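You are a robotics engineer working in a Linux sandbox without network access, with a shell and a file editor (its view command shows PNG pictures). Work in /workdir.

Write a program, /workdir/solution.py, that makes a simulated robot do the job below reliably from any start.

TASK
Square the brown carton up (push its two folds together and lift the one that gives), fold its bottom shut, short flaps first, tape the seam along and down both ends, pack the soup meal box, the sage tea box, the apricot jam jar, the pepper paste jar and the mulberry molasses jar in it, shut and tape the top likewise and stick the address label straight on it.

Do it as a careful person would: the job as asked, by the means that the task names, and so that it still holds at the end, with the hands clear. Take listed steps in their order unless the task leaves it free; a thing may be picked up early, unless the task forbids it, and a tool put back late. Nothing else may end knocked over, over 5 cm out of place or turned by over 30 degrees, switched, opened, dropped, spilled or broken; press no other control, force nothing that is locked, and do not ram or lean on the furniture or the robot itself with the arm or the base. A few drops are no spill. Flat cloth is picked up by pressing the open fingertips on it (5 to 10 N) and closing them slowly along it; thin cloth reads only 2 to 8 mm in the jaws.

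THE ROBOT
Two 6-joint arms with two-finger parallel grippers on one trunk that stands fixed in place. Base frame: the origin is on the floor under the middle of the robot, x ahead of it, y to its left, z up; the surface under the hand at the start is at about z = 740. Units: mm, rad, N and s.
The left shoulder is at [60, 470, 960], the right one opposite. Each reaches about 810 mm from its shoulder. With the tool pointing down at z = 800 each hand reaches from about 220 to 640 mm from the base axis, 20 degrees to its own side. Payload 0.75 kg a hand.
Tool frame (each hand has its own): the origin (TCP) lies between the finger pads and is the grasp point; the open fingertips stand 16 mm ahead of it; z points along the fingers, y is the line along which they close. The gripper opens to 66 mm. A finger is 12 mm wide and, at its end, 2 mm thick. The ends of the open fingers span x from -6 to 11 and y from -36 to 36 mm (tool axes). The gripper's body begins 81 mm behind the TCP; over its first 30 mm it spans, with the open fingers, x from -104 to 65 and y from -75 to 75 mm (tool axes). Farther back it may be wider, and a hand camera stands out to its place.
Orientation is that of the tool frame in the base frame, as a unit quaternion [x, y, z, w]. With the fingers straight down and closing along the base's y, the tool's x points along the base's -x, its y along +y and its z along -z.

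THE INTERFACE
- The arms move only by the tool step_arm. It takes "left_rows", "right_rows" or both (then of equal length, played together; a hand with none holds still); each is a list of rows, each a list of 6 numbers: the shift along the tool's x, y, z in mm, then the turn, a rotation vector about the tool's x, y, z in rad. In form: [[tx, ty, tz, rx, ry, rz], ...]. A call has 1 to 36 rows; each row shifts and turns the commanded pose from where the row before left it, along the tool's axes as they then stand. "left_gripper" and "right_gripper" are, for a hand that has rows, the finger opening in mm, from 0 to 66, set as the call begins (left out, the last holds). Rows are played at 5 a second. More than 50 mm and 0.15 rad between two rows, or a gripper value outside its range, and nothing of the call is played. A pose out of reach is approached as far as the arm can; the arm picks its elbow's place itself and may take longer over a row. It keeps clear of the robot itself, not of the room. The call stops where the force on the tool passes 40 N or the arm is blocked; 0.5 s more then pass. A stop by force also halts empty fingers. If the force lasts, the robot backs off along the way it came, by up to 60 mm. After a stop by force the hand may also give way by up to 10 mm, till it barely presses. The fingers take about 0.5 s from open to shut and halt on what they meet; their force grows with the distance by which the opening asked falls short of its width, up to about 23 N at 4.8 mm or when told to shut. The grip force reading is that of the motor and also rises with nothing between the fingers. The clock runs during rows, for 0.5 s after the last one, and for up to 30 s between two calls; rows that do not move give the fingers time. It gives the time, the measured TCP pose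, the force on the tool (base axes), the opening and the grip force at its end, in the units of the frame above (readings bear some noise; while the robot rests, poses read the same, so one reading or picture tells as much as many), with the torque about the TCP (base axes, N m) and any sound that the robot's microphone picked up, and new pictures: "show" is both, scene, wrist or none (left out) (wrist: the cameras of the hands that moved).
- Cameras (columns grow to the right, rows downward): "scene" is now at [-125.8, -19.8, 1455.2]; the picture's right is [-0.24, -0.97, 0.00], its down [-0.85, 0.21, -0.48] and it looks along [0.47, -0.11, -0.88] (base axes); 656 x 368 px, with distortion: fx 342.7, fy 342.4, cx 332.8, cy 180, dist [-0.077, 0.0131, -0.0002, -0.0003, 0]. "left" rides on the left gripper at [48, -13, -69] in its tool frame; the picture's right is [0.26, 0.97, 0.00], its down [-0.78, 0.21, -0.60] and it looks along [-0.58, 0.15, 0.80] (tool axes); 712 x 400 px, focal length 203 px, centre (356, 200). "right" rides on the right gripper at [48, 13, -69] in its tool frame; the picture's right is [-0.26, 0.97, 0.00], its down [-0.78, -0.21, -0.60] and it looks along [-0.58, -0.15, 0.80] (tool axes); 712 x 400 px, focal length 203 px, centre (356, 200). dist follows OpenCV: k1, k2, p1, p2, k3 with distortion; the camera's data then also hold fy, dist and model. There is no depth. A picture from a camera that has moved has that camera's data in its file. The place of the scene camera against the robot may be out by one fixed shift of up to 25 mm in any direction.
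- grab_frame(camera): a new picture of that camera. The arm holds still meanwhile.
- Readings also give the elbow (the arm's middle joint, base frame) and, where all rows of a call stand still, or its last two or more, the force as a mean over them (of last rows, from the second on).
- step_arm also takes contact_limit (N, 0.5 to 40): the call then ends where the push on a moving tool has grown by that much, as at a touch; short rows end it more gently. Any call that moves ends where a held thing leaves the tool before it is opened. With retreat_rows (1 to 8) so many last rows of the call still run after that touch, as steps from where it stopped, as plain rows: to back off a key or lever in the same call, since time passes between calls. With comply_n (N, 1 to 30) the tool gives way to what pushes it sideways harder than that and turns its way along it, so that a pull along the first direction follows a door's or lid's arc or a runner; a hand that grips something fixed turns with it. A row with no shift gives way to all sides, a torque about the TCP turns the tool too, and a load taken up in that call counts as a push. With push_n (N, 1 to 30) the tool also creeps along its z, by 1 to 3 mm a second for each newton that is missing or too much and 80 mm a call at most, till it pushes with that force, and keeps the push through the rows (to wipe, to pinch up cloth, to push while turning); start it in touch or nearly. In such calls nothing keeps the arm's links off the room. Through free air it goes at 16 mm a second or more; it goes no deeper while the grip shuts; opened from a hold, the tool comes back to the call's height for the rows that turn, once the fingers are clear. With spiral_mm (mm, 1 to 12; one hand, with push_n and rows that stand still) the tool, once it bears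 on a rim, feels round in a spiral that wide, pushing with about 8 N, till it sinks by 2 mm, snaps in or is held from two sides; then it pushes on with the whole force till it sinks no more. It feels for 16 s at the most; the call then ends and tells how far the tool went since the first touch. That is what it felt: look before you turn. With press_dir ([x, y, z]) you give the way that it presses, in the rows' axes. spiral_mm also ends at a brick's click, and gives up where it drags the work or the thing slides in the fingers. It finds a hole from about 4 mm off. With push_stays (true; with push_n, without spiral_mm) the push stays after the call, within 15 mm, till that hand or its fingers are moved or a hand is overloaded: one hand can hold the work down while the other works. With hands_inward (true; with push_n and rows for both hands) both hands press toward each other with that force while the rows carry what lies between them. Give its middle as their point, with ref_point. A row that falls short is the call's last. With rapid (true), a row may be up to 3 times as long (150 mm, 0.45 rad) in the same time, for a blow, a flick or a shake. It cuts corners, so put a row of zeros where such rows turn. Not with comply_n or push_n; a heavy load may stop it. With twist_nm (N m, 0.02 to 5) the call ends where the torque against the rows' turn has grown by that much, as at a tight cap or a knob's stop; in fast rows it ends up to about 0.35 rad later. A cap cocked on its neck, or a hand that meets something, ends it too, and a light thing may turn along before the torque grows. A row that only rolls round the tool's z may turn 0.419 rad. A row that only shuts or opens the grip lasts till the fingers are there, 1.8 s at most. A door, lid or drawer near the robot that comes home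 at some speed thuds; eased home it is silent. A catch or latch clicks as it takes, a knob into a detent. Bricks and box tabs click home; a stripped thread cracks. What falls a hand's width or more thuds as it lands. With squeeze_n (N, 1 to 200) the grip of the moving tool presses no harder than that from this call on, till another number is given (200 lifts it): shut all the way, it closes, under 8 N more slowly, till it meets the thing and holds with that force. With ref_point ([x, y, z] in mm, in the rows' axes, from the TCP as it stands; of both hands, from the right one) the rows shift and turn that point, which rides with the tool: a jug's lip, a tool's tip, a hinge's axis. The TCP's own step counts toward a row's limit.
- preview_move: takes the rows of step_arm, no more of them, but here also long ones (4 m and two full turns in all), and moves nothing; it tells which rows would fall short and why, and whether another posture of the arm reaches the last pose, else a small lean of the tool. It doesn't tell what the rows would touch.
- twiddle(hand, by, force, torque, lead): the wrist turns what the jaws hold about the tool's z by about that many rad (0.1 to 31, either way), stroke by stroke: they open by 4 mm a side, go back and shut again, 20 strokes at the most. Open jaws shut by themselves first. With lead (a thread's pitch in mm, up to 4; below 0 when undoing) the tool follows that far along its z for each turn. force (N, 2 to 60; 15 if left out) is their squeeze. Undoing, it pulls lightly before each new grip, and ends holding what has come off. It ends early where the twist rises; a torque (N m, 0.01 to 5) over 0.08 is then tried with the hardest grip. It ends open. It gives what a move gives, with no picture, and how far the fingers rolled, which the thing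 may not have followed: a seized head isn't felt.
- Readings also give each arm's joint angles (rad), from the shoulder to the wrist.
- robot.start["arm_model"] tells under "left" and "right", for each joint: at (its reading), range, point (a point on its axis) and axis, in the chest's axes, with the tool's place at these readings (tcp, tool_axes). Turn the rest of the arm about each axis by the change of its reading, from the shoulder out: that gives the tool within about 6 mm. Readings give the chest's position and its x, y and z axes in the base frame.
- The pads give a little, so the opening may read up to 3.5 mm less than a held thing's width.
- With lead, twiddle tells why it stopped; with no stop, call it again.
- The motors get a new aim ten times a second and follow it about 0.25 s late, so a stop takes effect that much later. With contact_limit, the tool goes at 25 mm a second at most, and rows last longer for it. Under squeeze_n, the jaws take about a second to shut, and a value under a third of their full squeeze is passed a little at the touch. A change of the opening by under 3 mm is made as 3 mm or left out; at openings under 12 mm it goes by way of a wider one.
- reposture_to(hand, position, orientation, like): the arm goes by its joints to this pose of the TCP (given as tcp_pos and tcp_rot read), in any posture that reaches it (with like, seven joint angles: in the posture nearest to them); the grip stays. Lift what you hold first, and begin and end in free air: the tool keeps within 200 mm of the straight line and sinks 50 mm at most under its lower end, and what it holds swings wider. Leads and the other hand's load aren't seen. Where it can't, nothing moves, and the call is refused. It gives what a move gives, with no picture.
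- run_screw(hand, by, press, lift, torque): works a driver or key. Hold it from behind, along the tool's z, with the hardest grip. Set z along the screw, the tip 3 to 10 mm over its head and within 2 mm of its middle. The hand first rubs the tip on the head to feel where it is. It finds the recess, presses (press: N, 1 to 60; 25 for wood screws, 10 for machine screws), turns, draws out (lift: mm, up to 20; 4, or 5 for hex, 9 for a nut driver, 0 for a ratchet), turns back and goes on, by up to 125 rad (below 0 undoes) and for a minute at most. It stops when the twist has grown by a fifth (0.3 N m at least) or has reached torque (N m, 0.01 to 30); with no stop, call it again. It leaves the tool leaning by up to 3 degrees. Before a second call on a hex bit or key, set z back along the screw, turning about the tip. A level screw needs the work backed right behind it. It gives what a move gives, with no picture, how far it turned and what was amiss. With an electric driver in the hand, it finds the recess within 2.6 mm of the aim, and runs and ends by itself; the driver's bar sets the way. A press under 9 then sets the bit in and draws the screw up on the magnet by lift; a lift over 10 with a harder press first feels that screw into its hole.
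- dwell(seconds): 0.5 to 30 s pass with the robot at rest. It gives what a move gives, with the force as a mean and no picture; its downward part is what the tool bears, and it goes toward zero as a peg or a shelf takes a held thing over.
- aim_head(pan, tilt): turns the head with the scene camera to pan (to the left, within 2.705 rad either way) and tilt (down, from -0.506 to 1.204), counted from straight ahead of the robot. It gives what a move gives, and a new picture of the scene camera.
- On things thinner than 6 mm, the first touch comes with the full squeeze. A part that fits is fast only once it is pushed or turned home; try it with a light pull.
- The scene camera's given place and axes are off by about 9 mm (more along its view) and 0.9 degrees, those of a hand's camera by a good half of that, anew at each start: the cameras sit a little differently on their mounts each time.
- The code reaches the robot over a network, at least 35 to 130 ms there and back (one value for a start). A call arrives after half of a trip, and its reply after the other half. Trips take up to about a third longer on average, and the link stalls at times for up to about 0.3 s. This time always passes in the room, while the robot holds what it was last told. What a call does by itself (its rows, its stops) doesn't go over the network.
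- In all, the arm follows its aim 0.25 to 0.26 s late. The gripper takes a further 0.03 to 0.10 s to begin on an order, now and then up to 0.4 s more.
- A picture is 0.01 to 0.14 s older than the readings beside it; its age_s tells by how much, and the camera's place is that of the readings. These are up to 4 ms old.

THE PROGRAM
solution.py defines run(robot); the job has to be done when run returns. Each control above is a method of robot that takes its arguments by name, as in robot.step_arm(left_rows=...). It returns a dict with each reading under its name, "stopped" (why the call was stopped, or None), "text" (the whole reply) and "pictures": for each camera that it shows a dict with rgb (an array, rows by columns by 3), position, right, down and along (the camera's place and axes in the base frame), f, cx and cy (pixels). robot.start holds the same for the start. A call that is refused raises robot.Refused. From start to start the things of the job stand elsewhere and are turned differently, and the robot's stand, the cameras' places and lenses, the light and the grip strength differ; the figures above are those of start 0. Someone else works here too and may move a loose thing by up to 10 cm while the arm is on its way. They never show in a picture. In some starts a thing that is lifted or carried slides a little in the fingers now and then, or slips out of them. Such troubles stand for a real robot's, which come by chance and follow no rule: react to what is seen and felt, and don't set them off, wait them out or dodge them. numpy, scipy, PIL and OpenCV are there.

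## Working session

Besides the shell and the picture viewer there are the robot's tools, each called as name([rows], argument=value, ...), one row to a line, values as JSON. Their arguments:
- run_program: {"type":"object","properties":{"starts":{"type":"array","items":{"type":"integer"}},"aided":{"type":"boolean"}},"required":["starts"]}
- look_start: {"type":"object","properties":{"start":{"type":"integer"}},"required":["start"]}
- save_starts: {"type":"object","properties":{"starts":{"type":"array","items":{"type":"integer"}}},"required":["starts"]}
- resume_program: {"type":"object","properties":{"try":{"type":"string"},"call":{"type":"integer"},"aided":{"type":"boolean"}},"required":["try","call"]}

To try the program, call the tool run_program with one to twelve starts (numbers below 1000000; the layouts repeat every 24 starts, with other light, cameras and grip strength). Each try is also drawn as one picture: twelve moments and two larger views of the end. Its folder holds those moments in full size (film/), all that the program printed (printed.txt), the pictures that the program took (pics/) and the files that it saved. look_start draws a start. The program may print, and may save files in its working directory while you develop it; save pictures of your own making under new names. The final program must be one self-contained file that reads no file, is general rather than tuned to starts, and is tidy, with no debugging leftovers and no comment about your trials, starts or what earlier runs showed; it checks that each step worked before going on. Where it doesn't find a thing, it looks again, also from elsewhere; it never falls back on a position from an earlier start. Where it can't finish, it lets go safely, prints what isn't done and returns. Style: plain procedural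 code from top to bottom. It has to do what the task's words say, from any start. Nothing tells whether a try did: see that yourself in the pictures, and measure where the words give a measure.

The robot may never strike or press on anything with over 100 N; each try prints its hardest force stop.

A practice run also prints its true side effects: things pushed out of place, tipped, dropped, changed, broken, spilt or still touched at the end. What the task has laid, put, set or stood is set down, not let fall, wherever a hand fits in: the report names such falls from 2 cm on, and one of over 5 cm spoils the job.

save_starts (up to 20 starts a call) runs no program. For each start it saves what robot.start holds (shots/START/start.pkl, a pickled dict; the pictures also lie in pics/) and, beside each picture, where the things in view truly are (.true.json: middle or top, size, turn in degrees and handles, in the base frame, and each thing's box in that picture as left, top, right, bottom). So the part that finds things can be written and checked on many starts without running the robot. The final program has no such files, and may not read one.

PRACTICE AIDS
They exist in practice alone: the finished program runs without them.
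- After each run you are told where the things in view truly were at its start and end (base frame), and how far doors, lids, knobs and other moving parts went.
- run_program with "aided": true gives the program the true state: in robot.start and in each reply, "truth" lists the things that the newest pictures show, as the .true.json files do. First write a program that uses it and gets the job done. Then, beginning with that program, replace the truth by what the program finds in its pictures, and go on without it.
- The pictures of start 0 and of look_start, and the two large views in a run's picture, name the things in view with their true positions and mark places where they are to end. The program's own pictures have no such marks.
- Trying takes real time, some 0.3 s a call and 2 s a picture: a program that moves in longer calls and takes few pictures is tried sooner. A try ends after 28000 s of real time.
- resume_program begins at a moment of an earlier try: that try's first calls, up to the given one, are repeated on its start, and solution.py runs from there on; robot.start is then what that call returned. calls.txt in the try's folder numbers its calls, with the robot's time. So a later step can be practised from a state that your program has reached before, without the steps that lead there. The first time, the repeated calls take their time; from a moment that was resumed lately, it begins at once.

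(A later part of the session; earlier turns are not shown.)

resume_program(try="174_start16", call=264, aided=true)

```text
start 16: the program ran to its end; ended at 957 s after 230 calls; force stops 0; side effects: none; picture: runs/203_start16/film.png
truly, at the start (base frame, mm): brown carton middle [445.0, -275.0, 742.0], turned -90.0 degrees; soup meal box middle [455.0, -85.0, 754.0], turned -90.0 degrees; brown carton inside top [400.0, -275.0, 818.0], turned -90.0 degrees; sage tea box middle [452.0, 31.0, 753.0], turned 57.0 degrees; apricot jam jar middle [340.0, -100.0, 770.0], turned -90.0 degrees; pepper paste jar middle [334.0, 30.0, 770.0], turned -124.0 degrees; mulberry molasses jar middle [317.0, 144.0, 770.0], turned 124.0 degrees; address label middle [570.0, -65.0, 815.0], turned -90.0 degrees; brown carton back wall middle [445.0, -425.0, 751.0], turned to 178.0 degrees (shut 90.0, open 0.0); brown carton back top flap middle [534.0, -425.0, 751.0], turned to 0.0 degrees (shut 90.0, open 0.0); brown carton left wall middle [445.0, -240.0, 748.0], turned to 2.0 degrees (shut 90.0, open 0.0); brown carton back bottom flap middle [356.0, -425.0, 751.0], turned to 0.0 degrees (shut 90.0, open 0.0); brown carton front top flap middle [534.0, -275.0, 742.0], turned to 0.0 degrees (shut 90.0, open 0.0); brown carton left top flap middle [530.0, -240.0, 748.0], turned to 0.0 degrees (shut 90.0, open 0.0); brown carton front bottom flap middle [356.0, -275.0, 742.0], turned to 0.0 degrees (shut 90.0, open 0.0); brown carton left bottom flap middle [360.0, -240.0, 748.0], turned to 0.0 degrees (shut 90.0, open 0.0)
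truly, at the end (base frame, mm): brown carton middle [273.0, -190.0, 866.0], turned -90.0 degrees; soup meal box middle [302.0, 280.0, 754.0], turned -63.0 degrees; sage tea box middle [405.0, 292.0, 753.0], turned 59.0 degrees; apricot jam jar middle [582.0, 213.0, 770.0], turned -120.0 degrees; pepper paste jar middle [583.0, 292.0, 770.0], turned -154.0 degrees; mulberry molasses jar middle [503.0, 292.0, 770.0], turned 170.0 degrees; address label middle [570.0, -65.0, 815.0], turned -90.0 degrees; brown carton right wall middle [349.0, -303.0, 866.0], turned to 89.9 degrees (shut 90.0, open 0.0); brown carton right bottom flap middle [349.0, -265.0, 916.0], turned to 86.5 degrees (shut 90.0, open 0.0); red tape gun middle [397.0, -485.0, 769.0], turned -34.0 degrees; brown carton front bottom flap middle [299.0, -191.0, 945.0], turned to 43.9 degrees (shut 90.0, open 0.0); brown carton right top flap middle [349.0, -303.0, 782.0], turned to -0.1 degrees (shut 90.0, open 0.0); brown carton back bottom flap middle [399.0, -191.0, 944.0], turned to 45.7 degrees (shut 90.0, open 0.0)
truly, parts that move: brown carton back wall turns from 90 (shut) to 0 (open) degrees: 178 at the start, 45 to 178 on the way, 90.1 at the end; brown carton back top flap turns from 90 (shut) to 0 (open) degrees: 0 at the start, 0 to 8.1 on the way, 1.3 at the end; brown carton left wall turns from 90 (shut) to 0 (open) degrees: 2 at the start, 2 to 135.1 on the way, 89.9 at the end; brown carton back bottom flap turns from 90 (shut) to 0 (open) degrees: 0 at the start, -16.4 to 90.4 on the way, 45.7 at the end; brown carton front top flap turns from 90 (shut) to 0 (open) degrees: 0 at the start, -5.1 to 3.2 on the way, -0.5 at the end; brown carton left top flap turns from 90 (shut) to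 0 (open) degrees: 0 at the start, 0 to 0.1 on the way, 0.1 at the end; brown carton front bottom flap turns from 90 (shut) to 0 (open) degrees: 0 at the start, 0 to 90.3 on the way, 43.9 at the end; brown carton left bottom flap turns from 90 (shut) to 0 (open) degrees: 0 at the start, 0 to 104.8 on the way, 86.5 at the end
    raise 66.0 True 21.6
release (200, -60, 40) call 278
  seen [ 193. -271.  844.] -52 21 True gun truly [ 190. -265.  844.] yaw -55 tilt 30 carton [340.   1. -17.]
    aside -6.6 truly -1.0 z [ 198. -277.  843.] [-0.4 -0.3 -0.9]
    raise 49.8 True 21.6
  seen [ 309. -472.  772.] -35 1 True gun truly [ 301. -469.  769.] yaw -35 tilt 0 carton [340.   1. -17.]
  recovered [ 351. -189.   -0.]
    raise 66.0 True 21.6
release (175, 30, 55) call 375
  seen [ 371. -333.  904.] -87 42 False gun truly [ 368. -333.  908.] yaw -76 tilt 90 carton [ 354. -166.    3.]
    aside 4.6 truly 3.1 z [ 371. -339.  901.] [ 0. -0. -1.]
#411 raise_gun.move_gun r[ 372 -373  937] F[1 0 1] w17 STOP stopped in row 4 (right hand): the held thing left the tool; the comma
    raise 66.0 the tape gun has run into something
  seen [ 367. -340.  903.] -87 45 False gun truly [ 363. -341.  908.] yaw -79 tilt 90 carton [ 355. -167.    3.]
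    aside 6.3 truly 4.0 z [ 367. -346.  899.] [ 0. -0. -1.]
    raise 66.0 True 33.6
  seen [ 316. -450.  772.] -33 0 True gun truly [ 310. -447.  769.] yaw -34 tilt 0 carton [ 367. -123.   12.]
  recovered [ 353. -188.   -1.]
dropped 280 once 361 dropped 377 once 493
```

```bash
cd /workdir; ./mk 8; wc -l solution.py; grep -n "note(\|peek()" solution.py | head; sed -n '/^def centre_on_handle/,/^def gun_aim/p' solution.py | head -60
```

```text
unused []
call? 1692 merit(far)
call? 1692 merit(near)
state never set set() | long lines 0 | size 104076 lines 2249
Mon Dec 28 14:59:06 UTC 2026
2249 solution.py
def centre_on_handle(arc, middle, yaw, tilt):
    """Look at the fallen gun's handle from close by; the result is the arc, shifted sideways to meet it."""
    view, across = look('right'), arc[0][1][:, 1]
    (aside,), share = fit(lambda f: [(view, posed(HANDLE, *middle + f[0] * across, yaw, tilt), RED)], [0], [10], (24, 14, 9))
    return [shifted(pose, np.clip(aside, -20, 20) * across) for pose in arc] if share > 0.3 else arc


def retrieve_gun(rim):
    """Pick the fallen gun up, however it lies, and lay it down where it can be taken as usual."""
    state.things.pop('tape gun', None)
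    misses = 0
    for _ in range(16):
        for hand in SIDE:
            state.load[hand] = NO_LOAD
            with contextlib.suppress(Trouble):
                go(hand, pose_now(hand), wait=3, grip=66, squeeze_n=200)
                if clearance(hull(pose_now(hand))) < 150:
                    go(hand, backed(raised(pose_now(hand), 20), 50), step=15)
            park(hand)
        locate_carton(rim, FOLDED)
        lying = locate_fallen_gun(views_round_carton())
        if lies_ready(*lying):
            return note_place('tape gun', (*lying[0][:2], lying[1]))
        ways = sorted(itertools.islice(righting_ways(*lying), 40), key=lambda entry: entry[0])
        if not ways:
            break
        # Each miss in a row leads to another way of taking hold.
        _, up, way, down = ways[5 * misses % len(ways)]
        misses += 1
        travel('right', backed(up[0], 100))
        set_grip('right', 66)
        up = centre_on_handle(up, *lying[:3])
        if clearance(hull(up[0])) < 10 or hull(up[0])[:, 2].min() < TABLE + 3:
            set_grip('right', 50)
        with contextlib.suppress(Trouble):
            if raise_gun(up):
                misses = 0
                move_gun(way, step=22, turn=0.06)
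                lower_gun(down)
    raise Trouble('the fallen tape gun cannot be picked up')


# ---------------------------------------------------------------- taping

def gun_aim(rim, along, height, lean, across=0, give=0, force=(0, 0)):
```

run_program(starts=[132,133,134,135,136,137,138,139,140,141,142,143])

```text
start 132: the program ran to its end; ended at 1309 s after 634 calls; force stops 1, the hardest at 43 N; side effects: none; picture: runs/204_start132/film.png
truly, at the start (base frame, mm): soup meal box middle [451.0, -33.0, 754.0], turned 159.0 degrees; brown carton inside top [386.0, -222.0, 818.0], turned -91.0 degrees; sage tea box middle [456.0, 110.0, 753.0], turned 160.0 degrees; apricot jam jar middle [351.0, -38.0, 770.0], turned 0.0 degrees; pepper paste jar middle [353.0, 60.0, 770.0], turned -68.0 degrees; mulberry molasses jar middle [355.0, 193.0, 770.0], turned -38.0 degrees; address label middle [607.0, 32.0, 815.0], turned -100.0 degrees; brown carton left bottom flap middle [346.0, -186.0, 748.0], turned to 0.0 degrees (shut 90.0, open 0.0); brown carton front bottom flap middle [341.0, -222.0, 742.0], turned to 0.0 degrees (shut 90.0, open 0.0); brown carton left wall middle [431.0, -188.0, 748.0], turned to 2.0 degrees (shut 90.0, open 0.0); brown carton back bottom flap middle [339.0, -371.0, 751.0], turned to 0.0 degrees (shut 90.0, open 0.0); brown carton left top flap middle [516.0, -189.0, 748.0], turned to 0.0 degrees (shut 90.0, open 0.0); brown carton front top flap middle [519.0, -224.0, 742.0], turned to 0.0 degrees (shut 90.0, open 0.0); brown carton back wall middle [428.0, -373.0, 751.0], turned to 178.0 degrees (shut 90.0, open 0.0); brown carton back top flap middle [517.0, -374.0, 751.0], turned to 0.0 degrees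 (shut 90.0, open 0.0)
truly, at the end (base frame, mm): brown carton middle [432.0, -175.0, 792.0], turned -89.0 degrees; address label middle [384.0, -175.0, 845.0], turned -180.0 degrees; brown carton right top flap middle [357.0, -251.0, 839.0], turned to 90.0 degrees (shut 90.0, open 0.0); brown carton right wall middle [357.0, -289.0, 792.0], turned to 89.9 degrees (shut 90.0, open 0.0); red tape gun middle [470.0, -609.0, 769.0], turned 10.0 degrees; brown carton back top flap middle [317.0, -178.0, 843.0], turned to 90.3 degrees (shut 90.0, open 0.0)
truly, parts that move: brown carton left bottom flap turns from 90 (shut) to 0 (open) degrees: 0 at the start, 0 to 109.7 on the way, 89.7 at the end; brown carton front bottom flap turns from 90 (shut) to 0 (open) degrees: 0 at the start, 0 to 90.3 on the way, 90 at the end; brown carton left wall turns from 90 (shut) to 0 (open) degrees: 2 at the start, 2 to 135.1 on the way, 89.9 at the end; brown carton back bottom flap turns from 90 (shut) to 0 (open) degrees: 0 at the start, -17.8 to 90.3 on the way, 90 at the end; brown carton left top flap turns from 90 (shut) to 0 (open) degrees: 0 at the start, -105.4 to 109.1 on the way, 90 at the end; brown carton front top flap turns from 90 (shut) to 0 (open) degrees: 0 at the start, -99.6 to 90.3 on the way, 90.3 at the end; brown carton back wall turns from 90 (shut) to 0 (open) degrees: 178 at the start, 45 to 178 on the way, 90.1 at the end; brown carton back top flap turns from 90 (shut) to 0 (open) degrees: 0 at the start, -94.9 to 90.3 on the way, 90.3 at the end
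The carton is taped at both ends, packed and labelled.

start 133: the program ran to its end; ended at 1251 s after 585 calls; force stops 0; side effects: none; picture: runs/204_start133/film.png
truly, at the start (base frame, mm): brown carton middle [381.0, -163.0, 742.0], turned -88.0 degrees; soup meal box middle [513.0, 206.0, 754.0], turned -94.0 degrees; brown carton inside top [336.0, -164.0, 818.0], turned -88.0 degrees; sage tea box middle [403.0, 199.0, 753.0], turned -73.0 degrees; apricot jam jar middle [299.0, 64.0, 770.0], turned 104.0 degrees; pepper paste jar middle [299.0, 212.0, 770.0], turned 31.0 degrees; mulberry molasses jar middle [366.0, 370.0, 770.0], turned -12.0 degrees; address label middle [522.0, 71.0, 815.0], turned -115.0 degrees; brown carton left wall middle [380.0, -127.0, 748.0], turned to 2.0 degrees (shut 90.0, open 0.0); brown carton left bottom flap middle [295.0, -130.0, 748.0], turned to 0.0 degrees (shut 90.0, open 0.0); brown carton front bottom flap middle [292.0, -166.0, 742.0], turned to 0.0 degrees (shut 90.0, open 0.0); label feeder middle [545.0, 60.0, 777.0], turned -115.0 degrees; brown carton left top flap middle [465.0, -124.0, 748.0], turned to 0.0 degrees (shut 90.0, open 0.0); brown carton front top flap middle [470.0, -159.0, 742.0], turned to 0.0 degrees (shut 90.0, open 0.0); brown carton back wall middle [386.0, -312.0, 751.0], turned to 178.0 degrees (shut 90.0, open 0.0); brown carton back bottom flap middle [298.0, -316.0, 751.0], turned to 0.0 degrees (shut 90.0, open 0.0)
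truly, at the end (base frame, mm): brown carton middle [424.0, -173.0, 792.0], turned -89.0 degrees; address label middle [377.0, -171.0, 845.0], turned -178.0 degrees; red tape gun middle [420.0, -505.0, 769.0], turned 10.0 degrees; brown carton right top flap middle [349.0, -249.0, 839.0], turned to 90.0 degrees (shut 90.0, open 0.0); brown carton right wall middle [350.0, -287.0, 792.0], turned to 89.9 degrees (shut 90.0, open 0.0); brown carton back top flap middle [308.0, -176.0, 843.0], turned to 90.3 degrees (shut 90.0, open 0.0)
truly, parts that move: brown carton left wall turns from 90 (shut) to 0 (open) degrees: 2 at the start, 2 to 135 on the way, 89.9 at the end; brown carton left bottom flap turns from 90 (shut) to 0 (open) degrees: 0 at the start, 0 to 108.4 on the way, 89.7 at the end; brown carton front bottom flap turns from 90 (shut) to 0 (open) degrees: 0 at the start, 0 to 90.3 on the way, 90 at the end; brown carton left top flap turns from 90 (shut) to 0 (open) degrees: 0 at the start, -105.2 to 107.8 on the way, 90 at the end; brown carton front top flap turns from 90 (shut) to 0 (open) degrees: 0 at the start, -95.2 to 90.3 on the way, 90.3 at the end; brown carton back wall turns from 90 (shut) to 0 (open) degrees: 178 at the start, 45 to 178 on the way, 90.1 at the end; brown carton back bottom flap turns from 90 (shut) to 0 (open) degrees: 0 at the start, -17.9 to 90.3 on the way, 90 at the end; brown carton back top flap turns from 90 (shut) to 0 (open) degrees: 0 at the start, -95.6 to 90.3 on the way, 90.3 at the end
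The carton is taped at both ends, packed and labelled.

start 134: the program ran to its end; ended at 1889 s after 918 calls; force stops 2, the hardest at 48 N; side effects: none; picture: runs/204_start134/film.png
truly, at the start (base frame, mm): brown carton middle [438.0, -266.0, 742.0], turned -70.0 degrees; soup meal box middle [443.0, -70.0, 754.0], turned -4.0 degrees; brown carton inside top [396.0, -281.0, 818.0], turned -70.0 degrees; sage tea box middle [420.0, 81.0, 753.0], turned 11.0 degrees; apricot jam jar middle [321.0, -96.0, 770.0], turned -81.0 degrees; pepper paste jar middle [320.0, 182.0, 770.0], turned 177.0 degrees; mulberry molasses jar middle [325.0, -11.0, 770.0], turned -1.0 degrees; address label middle [582.0, -34.0, 815.0], turned -75.0 degrees; brown carton left wall middle [426.0, -233.0, 748.0], turned to 2.0 degrees (shut 90.0, open 0.0); brown carton back wall middle [489.0, -406.0, 751.0], turned to 178.0 degrees (shut 90.0, open 0.0); brown carton front bottom flap middle [354.0, -296.0, 742.0], turned to 0.0 degrees (shut 90.0, open 0.0); brown carton left bottom flap middle [346.0, -261.0, 748.0], turned to 0.0 degrees (shut 90.0, open 0.0); label feeder middle [607.0, -27.0, 777.0], turned -75.0 degrees; brown carton back bottom flap middle [405.0, -437.0, 751.0], turned to 0.0 degrees (shut 90.0, open 0.0); brown carton left top flap middle [506.0, -204.0, 748.0], turned to 0.0 degrees (shut 90.0, open 0.0); brown carton front top flap middle [521.0, -235.0, 742.0], turned to 0.0 degrees (shut 90.0, open 0.0)
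truly, at the end (base frame, mm): brown carton middle [429.0, -116.0, 792.0], turned -90.0 degrees; address label middle [383.0, -110.0, 845.0], turned 178.0 degrees; red tape gun middle [477.0, -659.0, 769.0], turned 10.0 degrees; brown carton right wall middle [351.0, -229.0, 792.0], turned to 89.3 degrees (shut 90.0, open 0.0); brown carton right top flap middle [351.0, -190.0, 839.0], turned to 90.0 degrees (shut 90.0, open 0.0)
truly, parts that move: brown carton left wall turns from 90 (shut) to 0 (open) degrees: 2 at the start, 2 to 135.1 on the way, 89.3 at the end; brown carton back wall turns from 90 (shut) to 0 (open) degrees: 178 at the start, 45 to 178 on the way, 90.7 at the end; brown carton front bottom flap turns from 90 (shut) to 0 (open) degrees: 0 at the start, 0 to 90.3 on the way, 90 at the end; brown carton left bottom flap turns from 90 (shut) to 0 (open) degrees: 0 at the start, 0 to 109.8 on the way, 89.7 at the end; brown carton back bottom flap turns from 90 (shut) to 0 (open) degrees: 0 at the start, -16.8 to 90.3 on the way, 90 at the end; brown carton left top flap turns from 90 (shut) to 0 (open) degrees: 0 at the start, -105.4 to 109.7 on the way, 90 at the end; brown carton front top flap turns from 90 (shut) to 0 (open) degrees: 0 at the start, -97.7 to 90.3 on the way, 90.2 at the end; brown carton back top flap turns from 90 (shut) to 0 (open) degrees: 0 at the start, -98 to 90.3 on the way, 90.3 at the end
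The carton is taped at both ends, packed and labelled.

start 135: the program ran to its end; ended at 1248 s after 597 calls; force stops 0; side effects: none; picture: runs/204_start135/film.png
truly, at the start (base frame, mm): brown carton middle [420.0, -145.0, 742.0], turned -80.0 degrees; soup meal box middle [479.0, 44.0, 754.0], turned -67.0 degrees; brown carton inside top [376.0, -153.0, 818.0], turned -80.0 degrees; sage tea box middle [452.0, 201.0, 753.0], turned -68.0 degrees; apricot jam jar middle [327.0, 89.0, 770.0], turned 146.0 degrees; pepper paste jar middle [338.0, 180.0, 770.0], turned -163.0 degrees; mulberry molasses jar middle [319.0, 300.0, 770.0], turned 32.0 degrees; address label middle [611.0, 30.0, 815.0], turned -95.0 degrees; brown carton left bottom flap middle [330.0, -125.0, 748.0], turned to 0.0 degrees (shut 90.0, open 0.0); brown carton front bottom flap middle [332.0, -160.0, 742.0], turned to 0.0 degrees (shut 90.0, open 0.0); brown carton left wall middle [414.0, -110.0, 748.0], turned to 2.0 degrees (shut 90.0, open 0.0); brown carton back bottom flap middle [359.0, -308.0, 751.0], turned to 0.0 degrees (shut 90.0, open 0.0); label feeder middle [637.0, 28.0, 777.0], turned -95.0 degrees; brown carton back wall middle [446.0, -292.0, 751.0], turned to 178.0 degrees (shut 90.0, open 0.0); brown carton left top flap middle [497.0, -95.0, 748.0], turned to 0.0 degrees (shut 90.0, open 0.0); brown carton front top flap middle [507.0, -129.0, 742.0], turned to 0.0 degrees (shut 90.0, open 0.0)
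truly, at the end (base frame, mm): brown carton middle [430.0, -178.0, 792.0], turned -91.0 degrees; address label middle [387.0, -174.0, 845.0], turned 179.0 degrees; brown carton right top flap middle [352.0, -251.0, 839.0], turned to 90.0 degrees (shut 90.0, open 0.0); brown carton right wall middle [351.0, -289.0, 792.0], turned to 89.4 degrees (shut 90.0, open 0.0); red tape gun middle [472.0, -557.0, 769.0], turned 10.0 degrees; brown carton back top flap middle [314.0, -178.0, 843.0], turned to 90.3 degrees (shut 90.0, open 0.0)
truly, parts that move: brown carton left bottom flap turns from 90 (shut) to 0 (open) degrees: 0 at the start, 0 to 106.9 on the way, 89.7 at the end; brown carton front bottom flap turns from 90 (shut) to 0 (open) degrees: 0 at the start, 0 to 90.3 on the way, 90 at the end; brown carton left wall turns from 90 (shut) to 0 (open) degrees: 2 at the start, 2 to 135.1 on the way, 89.4 at the end; brown carton back bottom flap turns from 90 (shut) to 0 (open) degrees: 0 at the start, -16.3 to 90.3 on the way, 90 at the end; brown carton back wall turns from 90 (shut) to 0 (open) degrees: 178 at the start, 45 to 178 on the way, 90.6 at the end; brown carton left top flap turns from 90 (shut) to 0 (open) degrees: 0 at the start, -103.7 to 109.8 on the way, 90 at the end; brown carton front top flap turns from 90 (shut) to 0 (open) degrees: 0 at the start, -100.7 to 90.3 on the way, 90.3 at the end; brown carton back top flap turns from 90 (shut) to 0 (open) degrees: 0 at the start, -95.9 to 90.3 on the way, 90.3 at the end
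The carton is taped at both ends, packed and labelled.

start 136: the program ran to its end; ended at 1354 s after 650 calls; force stops 0; side effects: none; picture: runs/204_start136/film.png
truly, at the start (base frame, mm): brown carton middle [445.0, -275.0, 742.0], turned -90.0 degrees; soup meal box middle [455.0, -85.0, 754.0], turned -90.0 degrees; brown carton inside top [400.0, -275.0, 818.0], turned -90.0 degrees; sage tea box middle [452.0, 31.0, 753.0], turned 57.0 degrees; apricot jam jar middle [340.0, -100.0, 770.0], turned -90.0 degrees; pepper paste jar middle [334.0, 30.0, 770.0], turned -124.0 degrees; mulberry molasses jar middle [317.0, 144.0, 770.0], turned 124.0 degrees; address label middle [570.0, -65.0, 815.0], turned -90.0 degrees; brown carton back wall middle [445.0, -425.0, 751.0], turned to 178.0 degrees (shut 90.0, open 0.0); brown carton left wall middle [445.0, -240.0, 748.0], turned to 2.0 degrees (shut 90.0, open 0.0); brown carton back bottom flap middle [356.0, -425.0, 751.0], turned to 0.0 degrees (shut 90.0, open 0.0); brown carton front bottom flap middle [356.0, -275.0, 742.0], turned to 0.0 degrees (shut 90.0, open 0.0); brown carton back top flap middle [534.0, -425.0, 751.0], turned to 0.0 degrees (shut 90.0, open 0.0); brown carton front top flap middle [534.0, -275.0, 742.0], turned to 0.0 degrees (shut 90.0, open 0.0); brown carton left bottom flap middle [360.0, -240.0, 748.0], turned to 0.0 degrees (shut 90.0, open 0.0); brown carton left top flap middle [530.0, -240.0, 748.0], turned to 0.0 degrees (shut 90.0, open 0.0)
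truly, at the end (base frame, mm): brown carton middle [429.0, -194.0, 792.0], turned -90.0 degrees; address label middle [383.0, -191.0, 845.0], turned 179.0 degrees; brown carton right top flap middle [352.0, -268.0, 839.0], turned to 90.0 degrees (shut 90.0, open 0.0); brown carton right wall middle [352.0, -306.0, 792.0], turned to 89.7 degrees (shut 90.0, open 0.0); red tape gun middle [469.0, -657.0, 769.0], turned 10.0 degrees; brown carton back top flap middle [314.0, -194.0, 843.0], turned to 90.3 degrees (shut 90.0, open 0.0)
truly, parts that move: brown carton back wall turns from 90 (shut) to 0 (open) degrees: 178 at the start, 45 to 178 on the way, 90.3 at the end; brown carton left wall turns from 90 (shut) to 0 (open) degrees: 2 at the start, 2 to 135.1 on the way, 89.7 at the end; brown carton back bottom flap turns from 90 (shut) to 0 (open) degrees: 0 at the start, -16.6 to 90.3 on the way, 90 at the end; brown carton front bottom flap turns from 90 (shut) to 0 (open) degrees: 0 at the start, -0.9 to 90.3 on the way, 90 at the end; brown carton back top flap turns from 90 (shut) to 0 (open) degrees: 0 at the start, -94.6 to 90.3 on the way, 90.3 at the end; brown carton front top flap turns from 90 (shut) to 0 (open) degrees: 0 at the start, -99.8 to 90.3 on the way, 90.3 at the end; brown carton left bottom flap turns from 90 (shut) to 0 (open) degrees: 0 at the start, 0 to 107.6 on the way, 89.7 at the end; brown carton left top flap turns from 90 (shut) to 0 (open) degrees: 0 at the start, -102.8 to 106.9 on the way, 90 at the end
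The carton is taped at both ends, packed and labelled.

start 137: the program ran to its end; ended at 1298 s after 615 calls; force stops 0; side effects: none; picture: runs/204_start137/film.png
truly, at the start (base frame, mm): brown carton middle [396.0, -187.0, 742.0], turned -74.0 degrees; soup meal box middle [455.0, -17.0, 754.0], turned -94.0 degrees; brown carton inside top [354.0, -199.0, 818.0], turned -74.0 degrees; sage tea box middle [491.0, 217.0, 753.0], turned -124.0 degrees; apricot jam jar middle [416.0, 60.0, 770.0], turned -9.0 degrees; pepper paste jar middle [331.0, 73.0, 770.0], turned -13.0 degrees; mulberry molasses jar middle [314.0, 212.0, 770.0], turned -123.0 degrees; address label middle [584.0, 28.0, 815.0], turned -83.0 degrees; brown carton left bottom flap middle [305.0, -177.0, 748.0], turned to 0.0 degrees (shut 90.0, open 0.0); brown carton left wall middle [387.0, -153.0, 748.0], turned to 2.0 degrees (shut 90.0, open 0.0); brown carton front bottom flap middle [311.0, -211.0, 742.0], turned to 0.0 degrees (shut 90.0, open 0.0); brown carton left top flap middle [469.0, -130.0, 748.0], turned to 0.0 degrees (shut 90.0, open 0.0); brown carton front top flap middle [482.0, -163.0, 742.0], turned to 0.0 degrees (shut 90.0, open 0.0); brown carton back bottom flap middle [352.0, -356.0, 751.0], turned to 0.0 degrees (shut 90.0, open 0.0); brown carton back wall middle [437.0, -331.0, 751.0], turned to 178.0 degrees (shut 90.0, open 0.0); brown carton back top flap middle [523.0, -307.0, 751.0], turned to 0.0 degrees (shut 90.0, open 0.0)
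truly, at the end (base frame, mm): brown carton middle [430.0, -175.0, 792.0], turned -89.0 degrees; address label middle [384.0, -177.0, 845.0], turned -179.0 degrees; brown carton right top flap middle [354.0, -250.0, 839.0], turned to 90.0 degrees (shut 90.0, open 0.0); brown carton right wall middle [355.0, -289.0, 792.0], turned to 89.7 degrees (shut 90.0, open 0.0); red tape gun middle [476.0, -560.0, 769.0], turned 9.0 degrees; brown carton back top flap middle [314.0, -178.0, 843.0], turned to 90.3 degrees (shut 90.0, open 0.0)
truly, parts that move: brown carton left bottom flap turns from 90 (shut) to 0 (open) degrees: 0 at the start, 0 to 110.1 on the way, 89.7 at the end; brown carton left wall turns from 90 (shut) to 0 (open) degrees: 2 at the start, 2 to 135.1 on the way, 89.7 at the end; brown carton front bottom flap turns from 90 (shut) to 0 (open) degrees: 0 at the start, 0 to 90.3 on the way, 90 at the end; brown carton left top flap turns from 90 (shut) to 0 (open) degrees: 0 at the start, -107.2 to 109.6 on the way, 90 at the end; brown carton front top flap turns from 90 (shut) to 0 (open) degrees: 0 at the start, -99.3 to 90.3 on the way, 90.3 at the end; brown carton back bottom flap turns from 90 (shut) to 0 (open) degrees: 0 at the start, -17.2 to 90.3 on the way, 90 at the end; brown carton back wall turns from 90 (shut) to 0 (open) degrees: 178 at the start, 45 to 178 on the way, 90.3 at the end; brown carton back top flap turns from 90 (shut) to 0 (open) degrees: 0 at the start, -98.4 to 90.3 on the way, 90.3 at the end
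The carton is taped at both ends, packed and labelled.

start 138: the program ran to its end; ended at 1336 s after 661 calls; force stops 0; side effects: none; picture: runs/204_start138/film.png
truly, at the start (base frame, mm): soup meal box middle [349.0, 20.0, 754.0], turned -1.0 degrees; brown carton inside top [351.0, -191.0, 818.0], turned -78.0 degrees; sage tea box middle [445.0, 80.0, 753.0], turned -177.0 degrees; apricot jam jar middle [382.0, 211.0, 770.0], turned -7.0 degrees; pepper paste jar middle [322.0, 120.0, 770.0], turned 82.0 degrees; mulberry molasses jar middle [529.0, 247.0, 770.0], turned -139.0 degrees; address label middle [566.0, 114.0, 815.0], turned -96.0 degrees; brown carton left bottom flap middle [305.0, -165.0, 748.0], turned to 0.0 degrees (shut 90.0, open 0.0); brown carton front bottom flap middle [308.0, -200.0, 742.0], turned to 0.0 degrees (shut 90.0, open 0.0); brown carton left wall middle [388.0, -147.0, 748.0], turned to 2.0 degrees (shut 90.0, open 0.0); brown carton left top flap middle [471.0, -130.0, 748.0], turned to 0.0 degrees (shut 90.0, open 0.0); brown carton back bottom flap middle [338.0, -346.0, 751.0], turned to 0.0 degrees (shut 90.0, open 0.0); brown carton front top flap middle [482.0, -163.0, 742.0], turned to 0.0 degrees (shut 90.0, open 0.0); brown carton back wall middle [425.0, -328.0, 751.0], turned to 178.0 degrees (shut 90.0, open 0.0); brown carton back top flap middle [512.0, -310.0, 751.0], turned to 0.0 degrees (shut 90.0, open 0.0)
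truly, at the end (base frame, mm): brown carton middle [425.0, -175.0, 792.0], turned -89.0 degrees; address label middle [378.0, -173.0, 845.0], turned -179.0 degrees; brown carton right top flap middle [350.0, -251.0, 839.0], turned to 90.0 degrees (shut 90.0, open 0.0); brown carton right wall middle [350.0, -289.0, 792.0], turned to 89.8 degrees (shut 90.0, open 0.0); red tape gun middle [471.0, -555.0, 769.0], turned 10.0 degrees; brown carton back top flap middle [310.0, -178.0, 843.0], turned to 90.3 degrees (shut 90.0, open 0.0)
truly, parts that move: brown carton left bottom flap turns from 90 (shut) to 0 (open) degrees: 0 at the start, 0 to 104.4 on the way, 89.7 at the end; brown carton front bottom flap turns from 90 (shut) to 0 (open) degrees: 0 at the start, 0 to 90.3 on the way, 90 at the end; brown carton left wall turns from 90 (shut) to 0 (open) degrees: 2 at the start, 2 to 135.1 on the way, 89.8 at the end; brown carton left top flap turns from 90 (shut) to 0 (open) degrees: 0 at the start, -104.6 to 108.5 on the way, 90 at the end; brown carton back bottom flap turns from 90 (shut) to 0 (open) degrees: 0 at the start, -16.3 to 90.3 on the way, 90 at the end; brown carton front top flap turns from 90 (shut) to 0 (open) degrees: 0 at the start, -98.2 to 90.3 on the way, 90.3 at the end; brown carton back wall turns from 90 (shut) to 0 (open) degrees: 178 at the start, 45 to 178 on the way, 90.2 at the end; brown carton back top flap turns from 90 (shut) to 0 (open) degrees: 0 at the start, -95 to 90.3 on the way, 90.3 at the end
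The carton is taped at both ends, packed and labelled.

start 139: the program ran to its end; ended at 1218 s after 579 calls; force stops 0; side effects: none; picture: runs/204_start139/film.png
truly, at the start (base frame, mm): soup meal box middle [505.0, 65.0, 754.0], turned -90.0 degrees; brown carton inside top [450.0, -125.0, 818.0], turned -90.0 degrees; sage tea box middle [505.0, 160.0, 753.0], turned -90.0 degrees; apricot jam jar middle [485.0, 268.0, 770.0], turned -165.0 degrees; pepper paste jar middle [391.0, 302.0, 770.0], turned 99.0 degrees; mulberry molasses jar middle [393.0, 145.0, 770.0], turned 110.0 degrees; address label middle [620.0, 85.0, 815.0], turned -90.0 degrees; brown carton left bottom flap middle [410.0, -90.0, 748.0], turned to 0.0 degrees (shut 90.0, open 0.0); brown carton front bottom flap middle [406.0, -125.0, 742.0], turned to 0.0 degrees (shut 90.0, open 0.0); brown carton back bottom flap middle [406.0, -275.0, 751.0], turned to 0.0 degrees (shut 90.0, open 0.0); brown carton left wall middle [495.0, -90.0, 748.0], turned to 2.0 degrees (shut 90.0, open 0.0); brown carton back wall middle [495.0, -275.0, 751.0], turned to 178.0 degrees (shut 90.0, open 0.0)
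truly, at the end (base frame, mm): brown carton middle [446.0, -181.0, 792.0], turned -90.0 degrees; address label middle [397.0, -178.0, 845.0], turned 180.0 degrees; brown carton right top flap middle [369.0, -255.0, 839.0], turned to 90.0 degrees (shut 90.0, open 0.0); brown carton right wall middle [369.0, -293.0, 792.0], turned to 89.9 degrees (shut 90.0, open 0.0); brown carton back top flap middle [330.0, -181.0, 843.0], turned to 90.3 degrees (shut 90.0, open 0.0)
truly, parts that move: brown carton left bottom flap turns from 90 (shut) to 0 (open) degrees: 0 at the start, 0 to 105.5 on the way, 89.8 at the end; brown carton front bottom flap turns from 90 (shut) to 0 (open) degrees: 0 at the start, 0 to 90.3 on the way, 90.1 at the end; brown carton back bottom flap turns from 90 (shut) to 0 (open) degrees: 0 at the start, -15.5 to 90.3 on the way, 90.1 at the end; brown carton left wall turns from 90 (shut) to 0 (open) degrees: 2 at the start, 2 to 135 on the way, 89.9 at the end; brown carton back wall turns from 90 (shut) to 0 (open) degrees: 178 at the start, 45 to 178 on the way, 90.1 at the end; brown carton left top flap turns from 90 (shut) to 0 (open) degrees: 0 at the start, -105.1 to 106.3 on the way, 90 at the end; brown carton front top flap turns from 90 (shut) to 0 (open) degrees: 0 at the start, -95.8 to 90.3 on the way, 90.3 at the end; brown carton back top flap turns from 90 (shut) to 0 (open) degrees: 0 at the start, -95 to 90.3 on the way, 90.3 at the end
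The carton is taped at both ends, packed and labelled.

start 140: the program ran to its end; ended at 1589 s after 725 calls; force stops 0; side effects: none; picture: runs/204_start140/film.png
truly, at the start (base frame, mm): brown carton middle [386.0, -220.0, 742.0], turned -91.0 degrees; soup meal box middle [338.0, 251.0, 754.0], turned -36.0 degrees; brown carton inside top [341.0, -218.0, 818.0], turned -91.0 degrees; sage tea box middle [463.0, 78.0, 753.0], turned -18.0 degrees; apricot jam jar middle [356.0, 90.0, 770.0], turned 138.0 degrees; pepper paste jar middle [448.0, 243.0, 770.0], turned 30.0 degrees; mulberry molasses jar middle [441.0, -17.0, 770.0], turned -18.0 degrees; address label middle [594.0, 52.0, 815.0], turned -79.0 degrees; brown carton left wall middle [387.0, -184.0, 748.0], turned to 2.0 degrees (shut 90.0, open 0.0); brown carton left bottom flap middle [302.0, -182.0, 748.0], turned to 0.0 degrees (shut 90.0, open 0.0); brown carton left top flap middle [471.0, -187.0, 748.0], turned to 0.0 degrees (shut 90.0, open 0.0); brown carton front bottom flap middle [297.0, -217.0, 742.0], turned to 0.0 degrees (shut 90.0, open 0.0); brown carton front top flap middle [475.0, -222.0, 742.0], turned to 0.0 degrees (shut 90.0, open 0.0); label feeder middle [619.0, 57.0, 777.0], turned -79.0 degrees; brown carton back wall middle [382.0, -369.0, 751.0], turned to 178.0 degrees (shut 90.0, open 0.0); brown carton back bottom flap middle [293.0, -367.0, 751.0], turned to 0.0 degrees (shut 90.0, open 0.0)
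truly, at the end (base frame, mm): brown carton middle [428.0, -176.0, 792.0], turned -91.0 degrees; address label middle [383.0, -169.0, 845.0], turned 178.0 degrees; brown carton right top flap middle [349.0, -249.0, 839.0], turned to 90.0 degrees (shut 90.0, open 0.0); brown carton right wall middle [349.0, -287.0, 792.0], turned to 89.1 degrees (shut 90.0, open 0.0); red tape gun middle [469.0, -556.0, 769.0], turned 10.0 degrees; brown carton back top flap middle [312.0, -176.0, 843.0], turned to 90.3 degrees (shut 90.0, open 0.0)
truly, parts that move: brown carton left wall turns from 90 (shut) to 0 (open) degrees: 2 at the start, 2 to 135.1 on the way, 89.1 at the end; brown carton left bottom flap turns from 90 (shut) to 0 (open) degrees: 0 at the start, 0 to 110.3 on the way, 89.7 at the end; brown carton left top flap turns from 90 (shut) to 0 (open) degrees: 0 at the start, -104.3 to 109.2 on the way, 90 at the end; brown carton front bottom flap turns from 90 (shut) to 0 (open) degrees: 0 at the start, -0.9 to 90.4 on the way, 90 at the end; brown carton front top flap turns from 90 (shut) to 0 (open) degrees: 0 at the start, -97.2 to 90.3 on the way, 90.3 at the end; brown carton back wall turns from 90 (shut) to 0 (open) degrees: 178 at the start, 45 to 178 on the way, 90.9 at the end; brown carton back bottom flap turns from 90 (shut) to 0 (open) degrees: 0 at the start, -15.8 to 90.3 on the way, 90 at the end; brown carton back top flap turns from 90 (shut) to 0 (open) degrees: 0 at the start, -95 to 90.3 on the way, 90.3 at the end
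The carton is taped at both ends, packed and labelled.

start 141: the program ran to its end; ended at 1342 s after 613 calls; force stops 0; side effects: none; picture: runs/204_start141/film.png
truly, at the start (base frame, mm): brown carton middle [395.0, -225.0, 742.0], turned -90.0 degrees; soup meal box middle [373.0, -59.0, 754.0], turned 178.0 degrees; brown carton inside top [350.0, -225.0, 818.0], turned -90.0 degrees; sage tea box middle [429.0, 146.0, 753.0], turned -164.0 degrees; apricot jam jar middle [270.0, -71.0, 770.0], turned 64.0 degrees; pepper paste jar middle [282.0, 28.0, 770.0], turned 77.0 degrees; mulberry molasses jar middle [312.0, 205.0, 770.0], turned -59.0 degrees; address label middle [520.0, -15.0, 815.0], turned -90.0 degrees; brown carton left bottom flap middle [310.0, -190.0, 748.0], turned to 0.0 degrees (shut 90.0, open 0.0); brown carton left wall middle [395.0, -190.0, 748.0], turned to 2.0 degrees (shut 90.0, open 0.0); brown carton front bottom flap middle [306.0, -225.0, 742.0], turned to 0.0 degrees (shut 90.0, open 0.0); brown carton left top flap middle [480.0, -190.0, 748.0], turned to 0.0 degrees (shut 90.0, open 0.0); brown carton front top flap middle [484.0, -225.0, 742.0], turned to 0.0 degrees (shut 90.0, open 0.0); brown carton back bottom flap middle [306.0, -375.0, 751.0], turned to 0.0 degrees (shut 90.0, open 0.0); brown carton back wall middle [395.0, -375.0, 751.0], turned to 178.0 degrees (shut 90.0, open 0.0); label feeder middle [546.0, -15.0, 777.0], turned -90.0 degrees
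truly, at the end (base frame, mm): brown carton middle [424.0, -182.0, 792.0], turned -90.0 degrees; address label middle [378.0, -176.0, 845.0], turned -180.0 degrees; red tape gun middle [420.0, -608.0, 769.0], turned 10.0 degrees; brown carton right top flap middle [347.0, -256.0, 839.0], turned to 90.0 degrees (shut 90.0, open 0.0); brown carton right wall middle [347.0, -294.0, 792.0], turned to 89.7 degrees (shut 90.0, open 0.0); brown carton back top flap middle [308.0, -183.0, 843.0], turned to 90.3 degrees (shut 90.0, open 0.0)
truly, parts that move: brown carton left bottom flap turns from 90 (shut) to 0 (open) degrees: 0 at the start, 0 to 109.5 on the way, 89.7 at the end; brown carton left wall turns from 90 (shut) to 0 (open) degrees: 2 at the start, 2 to 135.1 on the way, 89.7 at the end; brown carton front bottom flap turns from 90 (shut) to 0 (open) degrees: 0 at the start, 0 to 90.3 on the way, 90 at the end; brown carton left top flap turns from 90 (shut) to 0 (open) degrees: 0 at the start, -104.1 to 108.1 on the way, 90 at the end; brown carton front top flap turns from 90 (shut) to 0 (open) degrees: 0 at the start, -99.8 to 90.3 on the way, 90.3 at the end; brown carton back bottom flap turns from 90 (shut) to 0 (open) degrees: 0 at the start, -16.8 to 90.3 on the way, 90 at the end; brown carton back wall turns from 90 (shut) to 0 (open) degrees: 178 at the start, 45 to 178 on the way, 90.3 at the end; brown carton back top flap turns from 90 (shut) to 0 (open) degrees: 0 at the start, -96.1 to 90.3 on the way, 90.3 at the end
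The carton is taped at both ends, packed and labelled.

start 142: the program ran to its end; ended at 1201 s after 567 calls; force stops 0; side effects: none; picture: runs/204_start142/film.png
truly, at the start (base frame, mm): brown carton middle [405.0, -170.0, 742.0], turned -88.0 degrees; soup meal box middle [458.0, 21.0, 754.0], turned -102.0 degrees; brown carton inside top [361.0, -172.0, 818.0], turned -88.0 degrees; sage tea box middle [413.0, 133.0, 753.0], turned -87.0 degrees; apricot jam jar middle [359.0, 46.0, 770.0], turned 60.0 degrees; pepper paste jar middle [481.0, 221.0, 770.0], turned -142.0 degrees; mulberry molasses jar middle [320.0, 155.0, 770.0], turned 24.0 degrees; address label middle [581.0, 79.0, 815.0], turned -82.0 degrees; brown carton left wall middle [404.0, -135.0, 748.0], turned to 2.0 degrees (shut 90.0, open 0.0); brown carton left bottom flap middle [319.0, -138.0, 748.0], turned to 0.0 degrees (shut 90.0, open 0.0); brown carton front bottom flap middle [317.0, -173.0, 742.0], turned to 0.0 degrees (shut 90.0, open 0.0); brown carton back wall middle [411.0, -320.0, 751.0], turned to 178.0 degrees (shut 90.0, open 0.0); brown carton back bottom flap middle [322.0, -323.0, 751.0], turned to 0.0 degrees (shut 90.0, open 0.0); brown carton left top flap middle [489.0, -132.0, 748.0], turned to 0.0 degrees (shut 90.0, open 0.0); brown carton front top flap middle [494.0, -167.0, 742.0], turned to 0.0 degrees (shut 90.0, open 0.0); brown carton back top flap middle [500.0, -316.0, 751.0], turned to 0.0 degrees (shut 90.0, open 0.0)
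truly, at the end (base frame, mm): brown carton middle [429.0, -169.0, 792.0], turned -90.0 degrees; address label middle [380.0, -164.0, 845.0], turned 180.0 degrees; brown carton right top flap middle [352.0, -244.0, 839.0], turned to 90.0 degrees (shut 90.0, open 0.0); brown carton right wall middle [352.0, -282.0, 792.0], turned to 89.9 degrees (shut 90.0, open 0.0); red tape gun middle [469.0, -557.0, 769.0], turned 10.0 degrees; brown carton back top flap middle [313.0, -170.0, 843.0], turned to 90.3 degrees (shut 90.0, open 0.0)
truly, parts that move: brown carton left wall turns from 90 (shut) to 0 (open) degrees: 2 at the start, 2 to 135.1 on the way, 89.9 at the end; brown carton left bottom flap turns from 90 (shut) to 0 (open) degrees: 0 at the start, 0 to 108.9 on the way, 89.7 at the end; brown carton front bottom flap turns from 90 (shut) to 0 (open) degrees: 0 at the start, 0 to 90.3 on the way, 90 at the end; brown carton back wall turns from 90 (shut) to 0 (open) degrees: 178 at the start, 45 to 178 on the way, 90.1 at the end; brown carton back bottom flap turns from 90 (shut) to 0 (open) degrees: 0 at the start, -17 to 90.3 on the way, 90 at the end; brown carton left top flap turns from 90 (shut) to 0 (open) degrees: 0 at the start, -105 to 109.3 on the way, 90 at the end; brown carton front top flap turns from 90 (shut) to 0 (open) degrees: 0 at the start, -100 to 90.3 on the way, 90.3 at the end; brown carton back top flap turns from 90 (shut) to 0 (open) degrees: 0 at the start, -96.3 to 90.3 on the way, 90.3 at the end
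The carton is taped at both ends, packed and labelled.

start 143: the program ran to its end; ended at 1271 s after 602 calls; force stops 0; side effects: none; picture: runs/204_start143/film.png
truly, at the start (base frame, mm): soup meal box middle [422.0, -6.0, 754.0], turned 88.0 degrees; brown carton inside top [439.0, -189.0, 818.0], turned -96.0 degrees; sage tea box middle [459.0, 109.0, 753.0], turned 6.0 degrees; apricot jam jar middle [343.0, 150.0, 770.0], turned -119.0 degrees; pepper paste jar middle [313.0, 21.0, 770.0], turned -40.0 degrees; mulberry molasses jar middle [438.0, 252.0, 770.0], turned 179.0 degrees; address label middle [579.0, 24.0, 815.0], turned -69.0 degrees; brown carton left bottom flap middle [403.0, -150.0, 748.0], turned to 0.0 degrees (shut 90.0, open 0.0); brown carton front bottom flap middle [395.0, -184.0, 742.0], turned to 0.0 degrees (shut 90.0, open 0.0); brown carton left wall middle [487.0, -159.0, 748.0], turned to 2.0 degrees (shut 90.0, open 0.0); brown carton back bottom flap middle [379.0, -333.0, 751.0], turned to 0.0 degrees (shut 90.0, open 0.0); brown carton back wall middle [467.0, -343.0, 751.0], turned to 178.0 degrees (shut 90.0, open 0.0); brown carton left top flap middle [572.0, -168.0, 748.0], turned to 0.0 degrees (shut 90.0, open 0.0); brown carton front top flap middle [572.0, -203.0, 742.0], turned to 0.0 degrees (shut 90.0, open 0.0); brown carton back top flap middle [556.0, -352.0, 751.0], turned to 0.0 degrees (shut 90.0, open 0.0); label feeder middle [603.0, 33.0, 777.0], turned -69.0 degrees
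truly, at the end (base frame, mm): brown carton middle [428.0, -98.0, 792.0], turned -89.0 degrees; address label middle [380.0, -91.0, 845.0], turned 178.0 degrees; red tape gun middle [469.0, -557.0, 769.0], turned 10.0 degrees
truly, parts that move: brown carton left bottom flap turns from 90 (shut) to 0 (open) degrees: 0 at the start, 0 to 107.2 on the way, 89.7 at the end; brown carton front bottom flap turns from 90 (shut) to 0 (open) degrees: 0 at the start, 0 to 90.3 on the way, 90 at the end; brown carton left wall turns from 90 (shut) to 0 (open) degrees: 2 at the start, 2 to 135.1 on the way, 89.9 at the end; brown carton back bottom flap turns from 90 (shut) to 0 (open) degrees: 0 at the start, -15.8 to 90.3 on the way, 90 at the end; brown carton back wall turns from 90 (shut) to 0 (open) degrees: 178 at the start, 45 to 178 on the way, 90.1 at the end; brown carton left top flap turns from 90 (shut) to 0 (open) degrees: 0 at the start, -103.5 to 108.3 on the way, 90 at the end; brown carton front top flap turns from 90 (shut) to 0 (open) degrees: 0 at the start, -100.5 to 90.3 on the way, 90.3 at the end; brown carton back top flap turns from 90 (shut) to 0 (open) degrees: 0 at the start, -94.8 to 90.3 on the way, 90.3 at the end
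The carton is taped at both ends, packed and labelled.
```

```bash
cd /workdir; cat tmp/ev.py; cat tmp/ev2.py; python3 tmp/ev.py 204 132 133 134 135 136 137 138 139 140 141 142 143; python3 tmp/ev2.py 204 132 133 134 135 136 137 138 139 140 141 142 143; ls -la tmp/e1.png tmp/e2.png tmp/e3.png
```

```text
"""evidence sheets of an unaided run: tape ends, bottom seam, contents"""
import cv2,numpy as np,glob,sys,os,re
run=sys.argv[1]; starts=list(map(int,sys.argv[2:])); rows=[]; rows2=[]
for s in starts:
    fs=sorted(glob.glob(f'/workdir/runs/{run}_start{s}/pics/*.png'),key=lambda f:int(os.path.basename(f).split('_')[0]))
    k=''.join(f.split('_')[-1][0] for f in fs)
    ends=[m.start()+2 for m in re.finditer('sslrs',k)]
    ends=[e for e in ends if 'r' in k[e-5:e-2]]
    b,t=ends[0],ends[1]
    full=t-1-re.search('r+s+r+',k[:t-2][::-1]).end()  # before the top's taping
    R=lambda f,w=356,h=200: cv2.resize(cv2.imread(f),(w,h),interpolation=cv2.INTER_AREA)
    crop=lambda f,x,y,w=200,h=150: cv2.resize(cv2.imread(f)[y:y+h,x:x+w],(w*200//h,200),interpolation=cv2.INTER_CUBIC)
    mid=lambda f: cv2.resize(cv2.imread(f)[40:340,180:540],(240,200),interpolation=cv2.INTER_AREA)
    row=np.hstack([crop(fs[b-1],240,70),mid(fs[b]),mid(fs[b+1]),crop(fs[full-3],190,90),crop(fs[t-1],240,90),mid(fs[t]),mid(fs[t+1])])
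    cv2.putText(row,str(s),(4,18),0,0.6,(0,0,255),2); rows.append(row); print(s,len(ends),k[40:])
cv2.imwrite('/workdir/tmp/e1.png',np.vstack(rows[:6]))
if rows[6:]: cv2.imwrite('/workdir/tmp/e2.png',np.vstack(rows[6:]))
import cv2,numpy as np,glob,sys,os,re
run=sys.argv[1]; ims=[]
for s in map(int,sys.argv[2:]):
    fs=sorted(glob.glob(f'/workdir/runs/{run}_start{s}/pics/*.png'),key=lambda f:int(os.path.basename(f).split('_')[0]))
    k=''.join(f.split('_')[-1][0] for f in fs)
    m=list(re.finditer('ls{8,}r',k))
    f=fs[m[-1].start()+3] if m else fs[-1]
    c=cv2.resize(cv2.imread(f)[100:260,190:400],(472,360),interpolation=cv2.INTER_CUBIC); cv2.putText(c,str(s),(4,18),0,0.6,(0,0,255),2); ims.append(c)
ims+=[ims[0]*0]*(-len(ims)%4)
cv2.imwrite('/workdir/tmp/e3.png',np.vstack([np.hstack(ims[i:i+4]) for i in range(0,len(ims),4)]))
132 3 rssrrrrsslrssssslssslssslssslssslssssssssrrssrrrrsslrssslrss
133 3 rrrrsslrssssslssslssslssslssslssssssssrrssrrrrsslrssslrss
134 3 sssssrrssrrssrrrrllrssrrrrllrssrrrrllrssrrrrllrssrrrrllsslrsrrssrrrrsslrssssslssslssslslssslssslssssssssrrssrrrrsslrssssslsrrss
135 2 srrrrsslrssssslssslssslssslssslssssssssrrssrrrrsslrssslrrss
136 2 rrssrrrrsslrssssslssslssslssslssslssssssssrrssrrrrsslrssssslsrss
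137 3 ssrrrrsslrssssslssslssslssslssslssssssssrrssrrrrsslrssslrss
138 2 rrrrllsssrrssrrrrsslrssssslssslssslslssslssslssssssssrrssrrrrsslrssslrrss
139 3 rrsslrssssslssslssslssslssslssssssssrrssrrrrsslrssslrss
140 2 rrrsssrrssrrrrrrsslsrrssrrrrsslrssssslssslssslssslssslssssssssrrssrrrrsslrssslrrss
141 3 srrrrsslrssssslssslssslssslssslssssssssrrssrrrrsslrssslrss
142 3 rrsslrssssslssslssslssslssslssssssssrrssrrrrsslrssslrss
143 2 rrrsslrssssslssslssslssslssslssssssssrrssrrrrsslrssslsrrss
-rw-r--r-- 1 agent agent 3040188 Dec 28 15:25 tmp/e1.png
-rw-r--r-- 1 agent agent 3052035 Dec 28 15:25 tmp/e2.png
-rw-r--r-- 1 agent agent 2400955 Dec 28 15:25 tmp/e3.png
```

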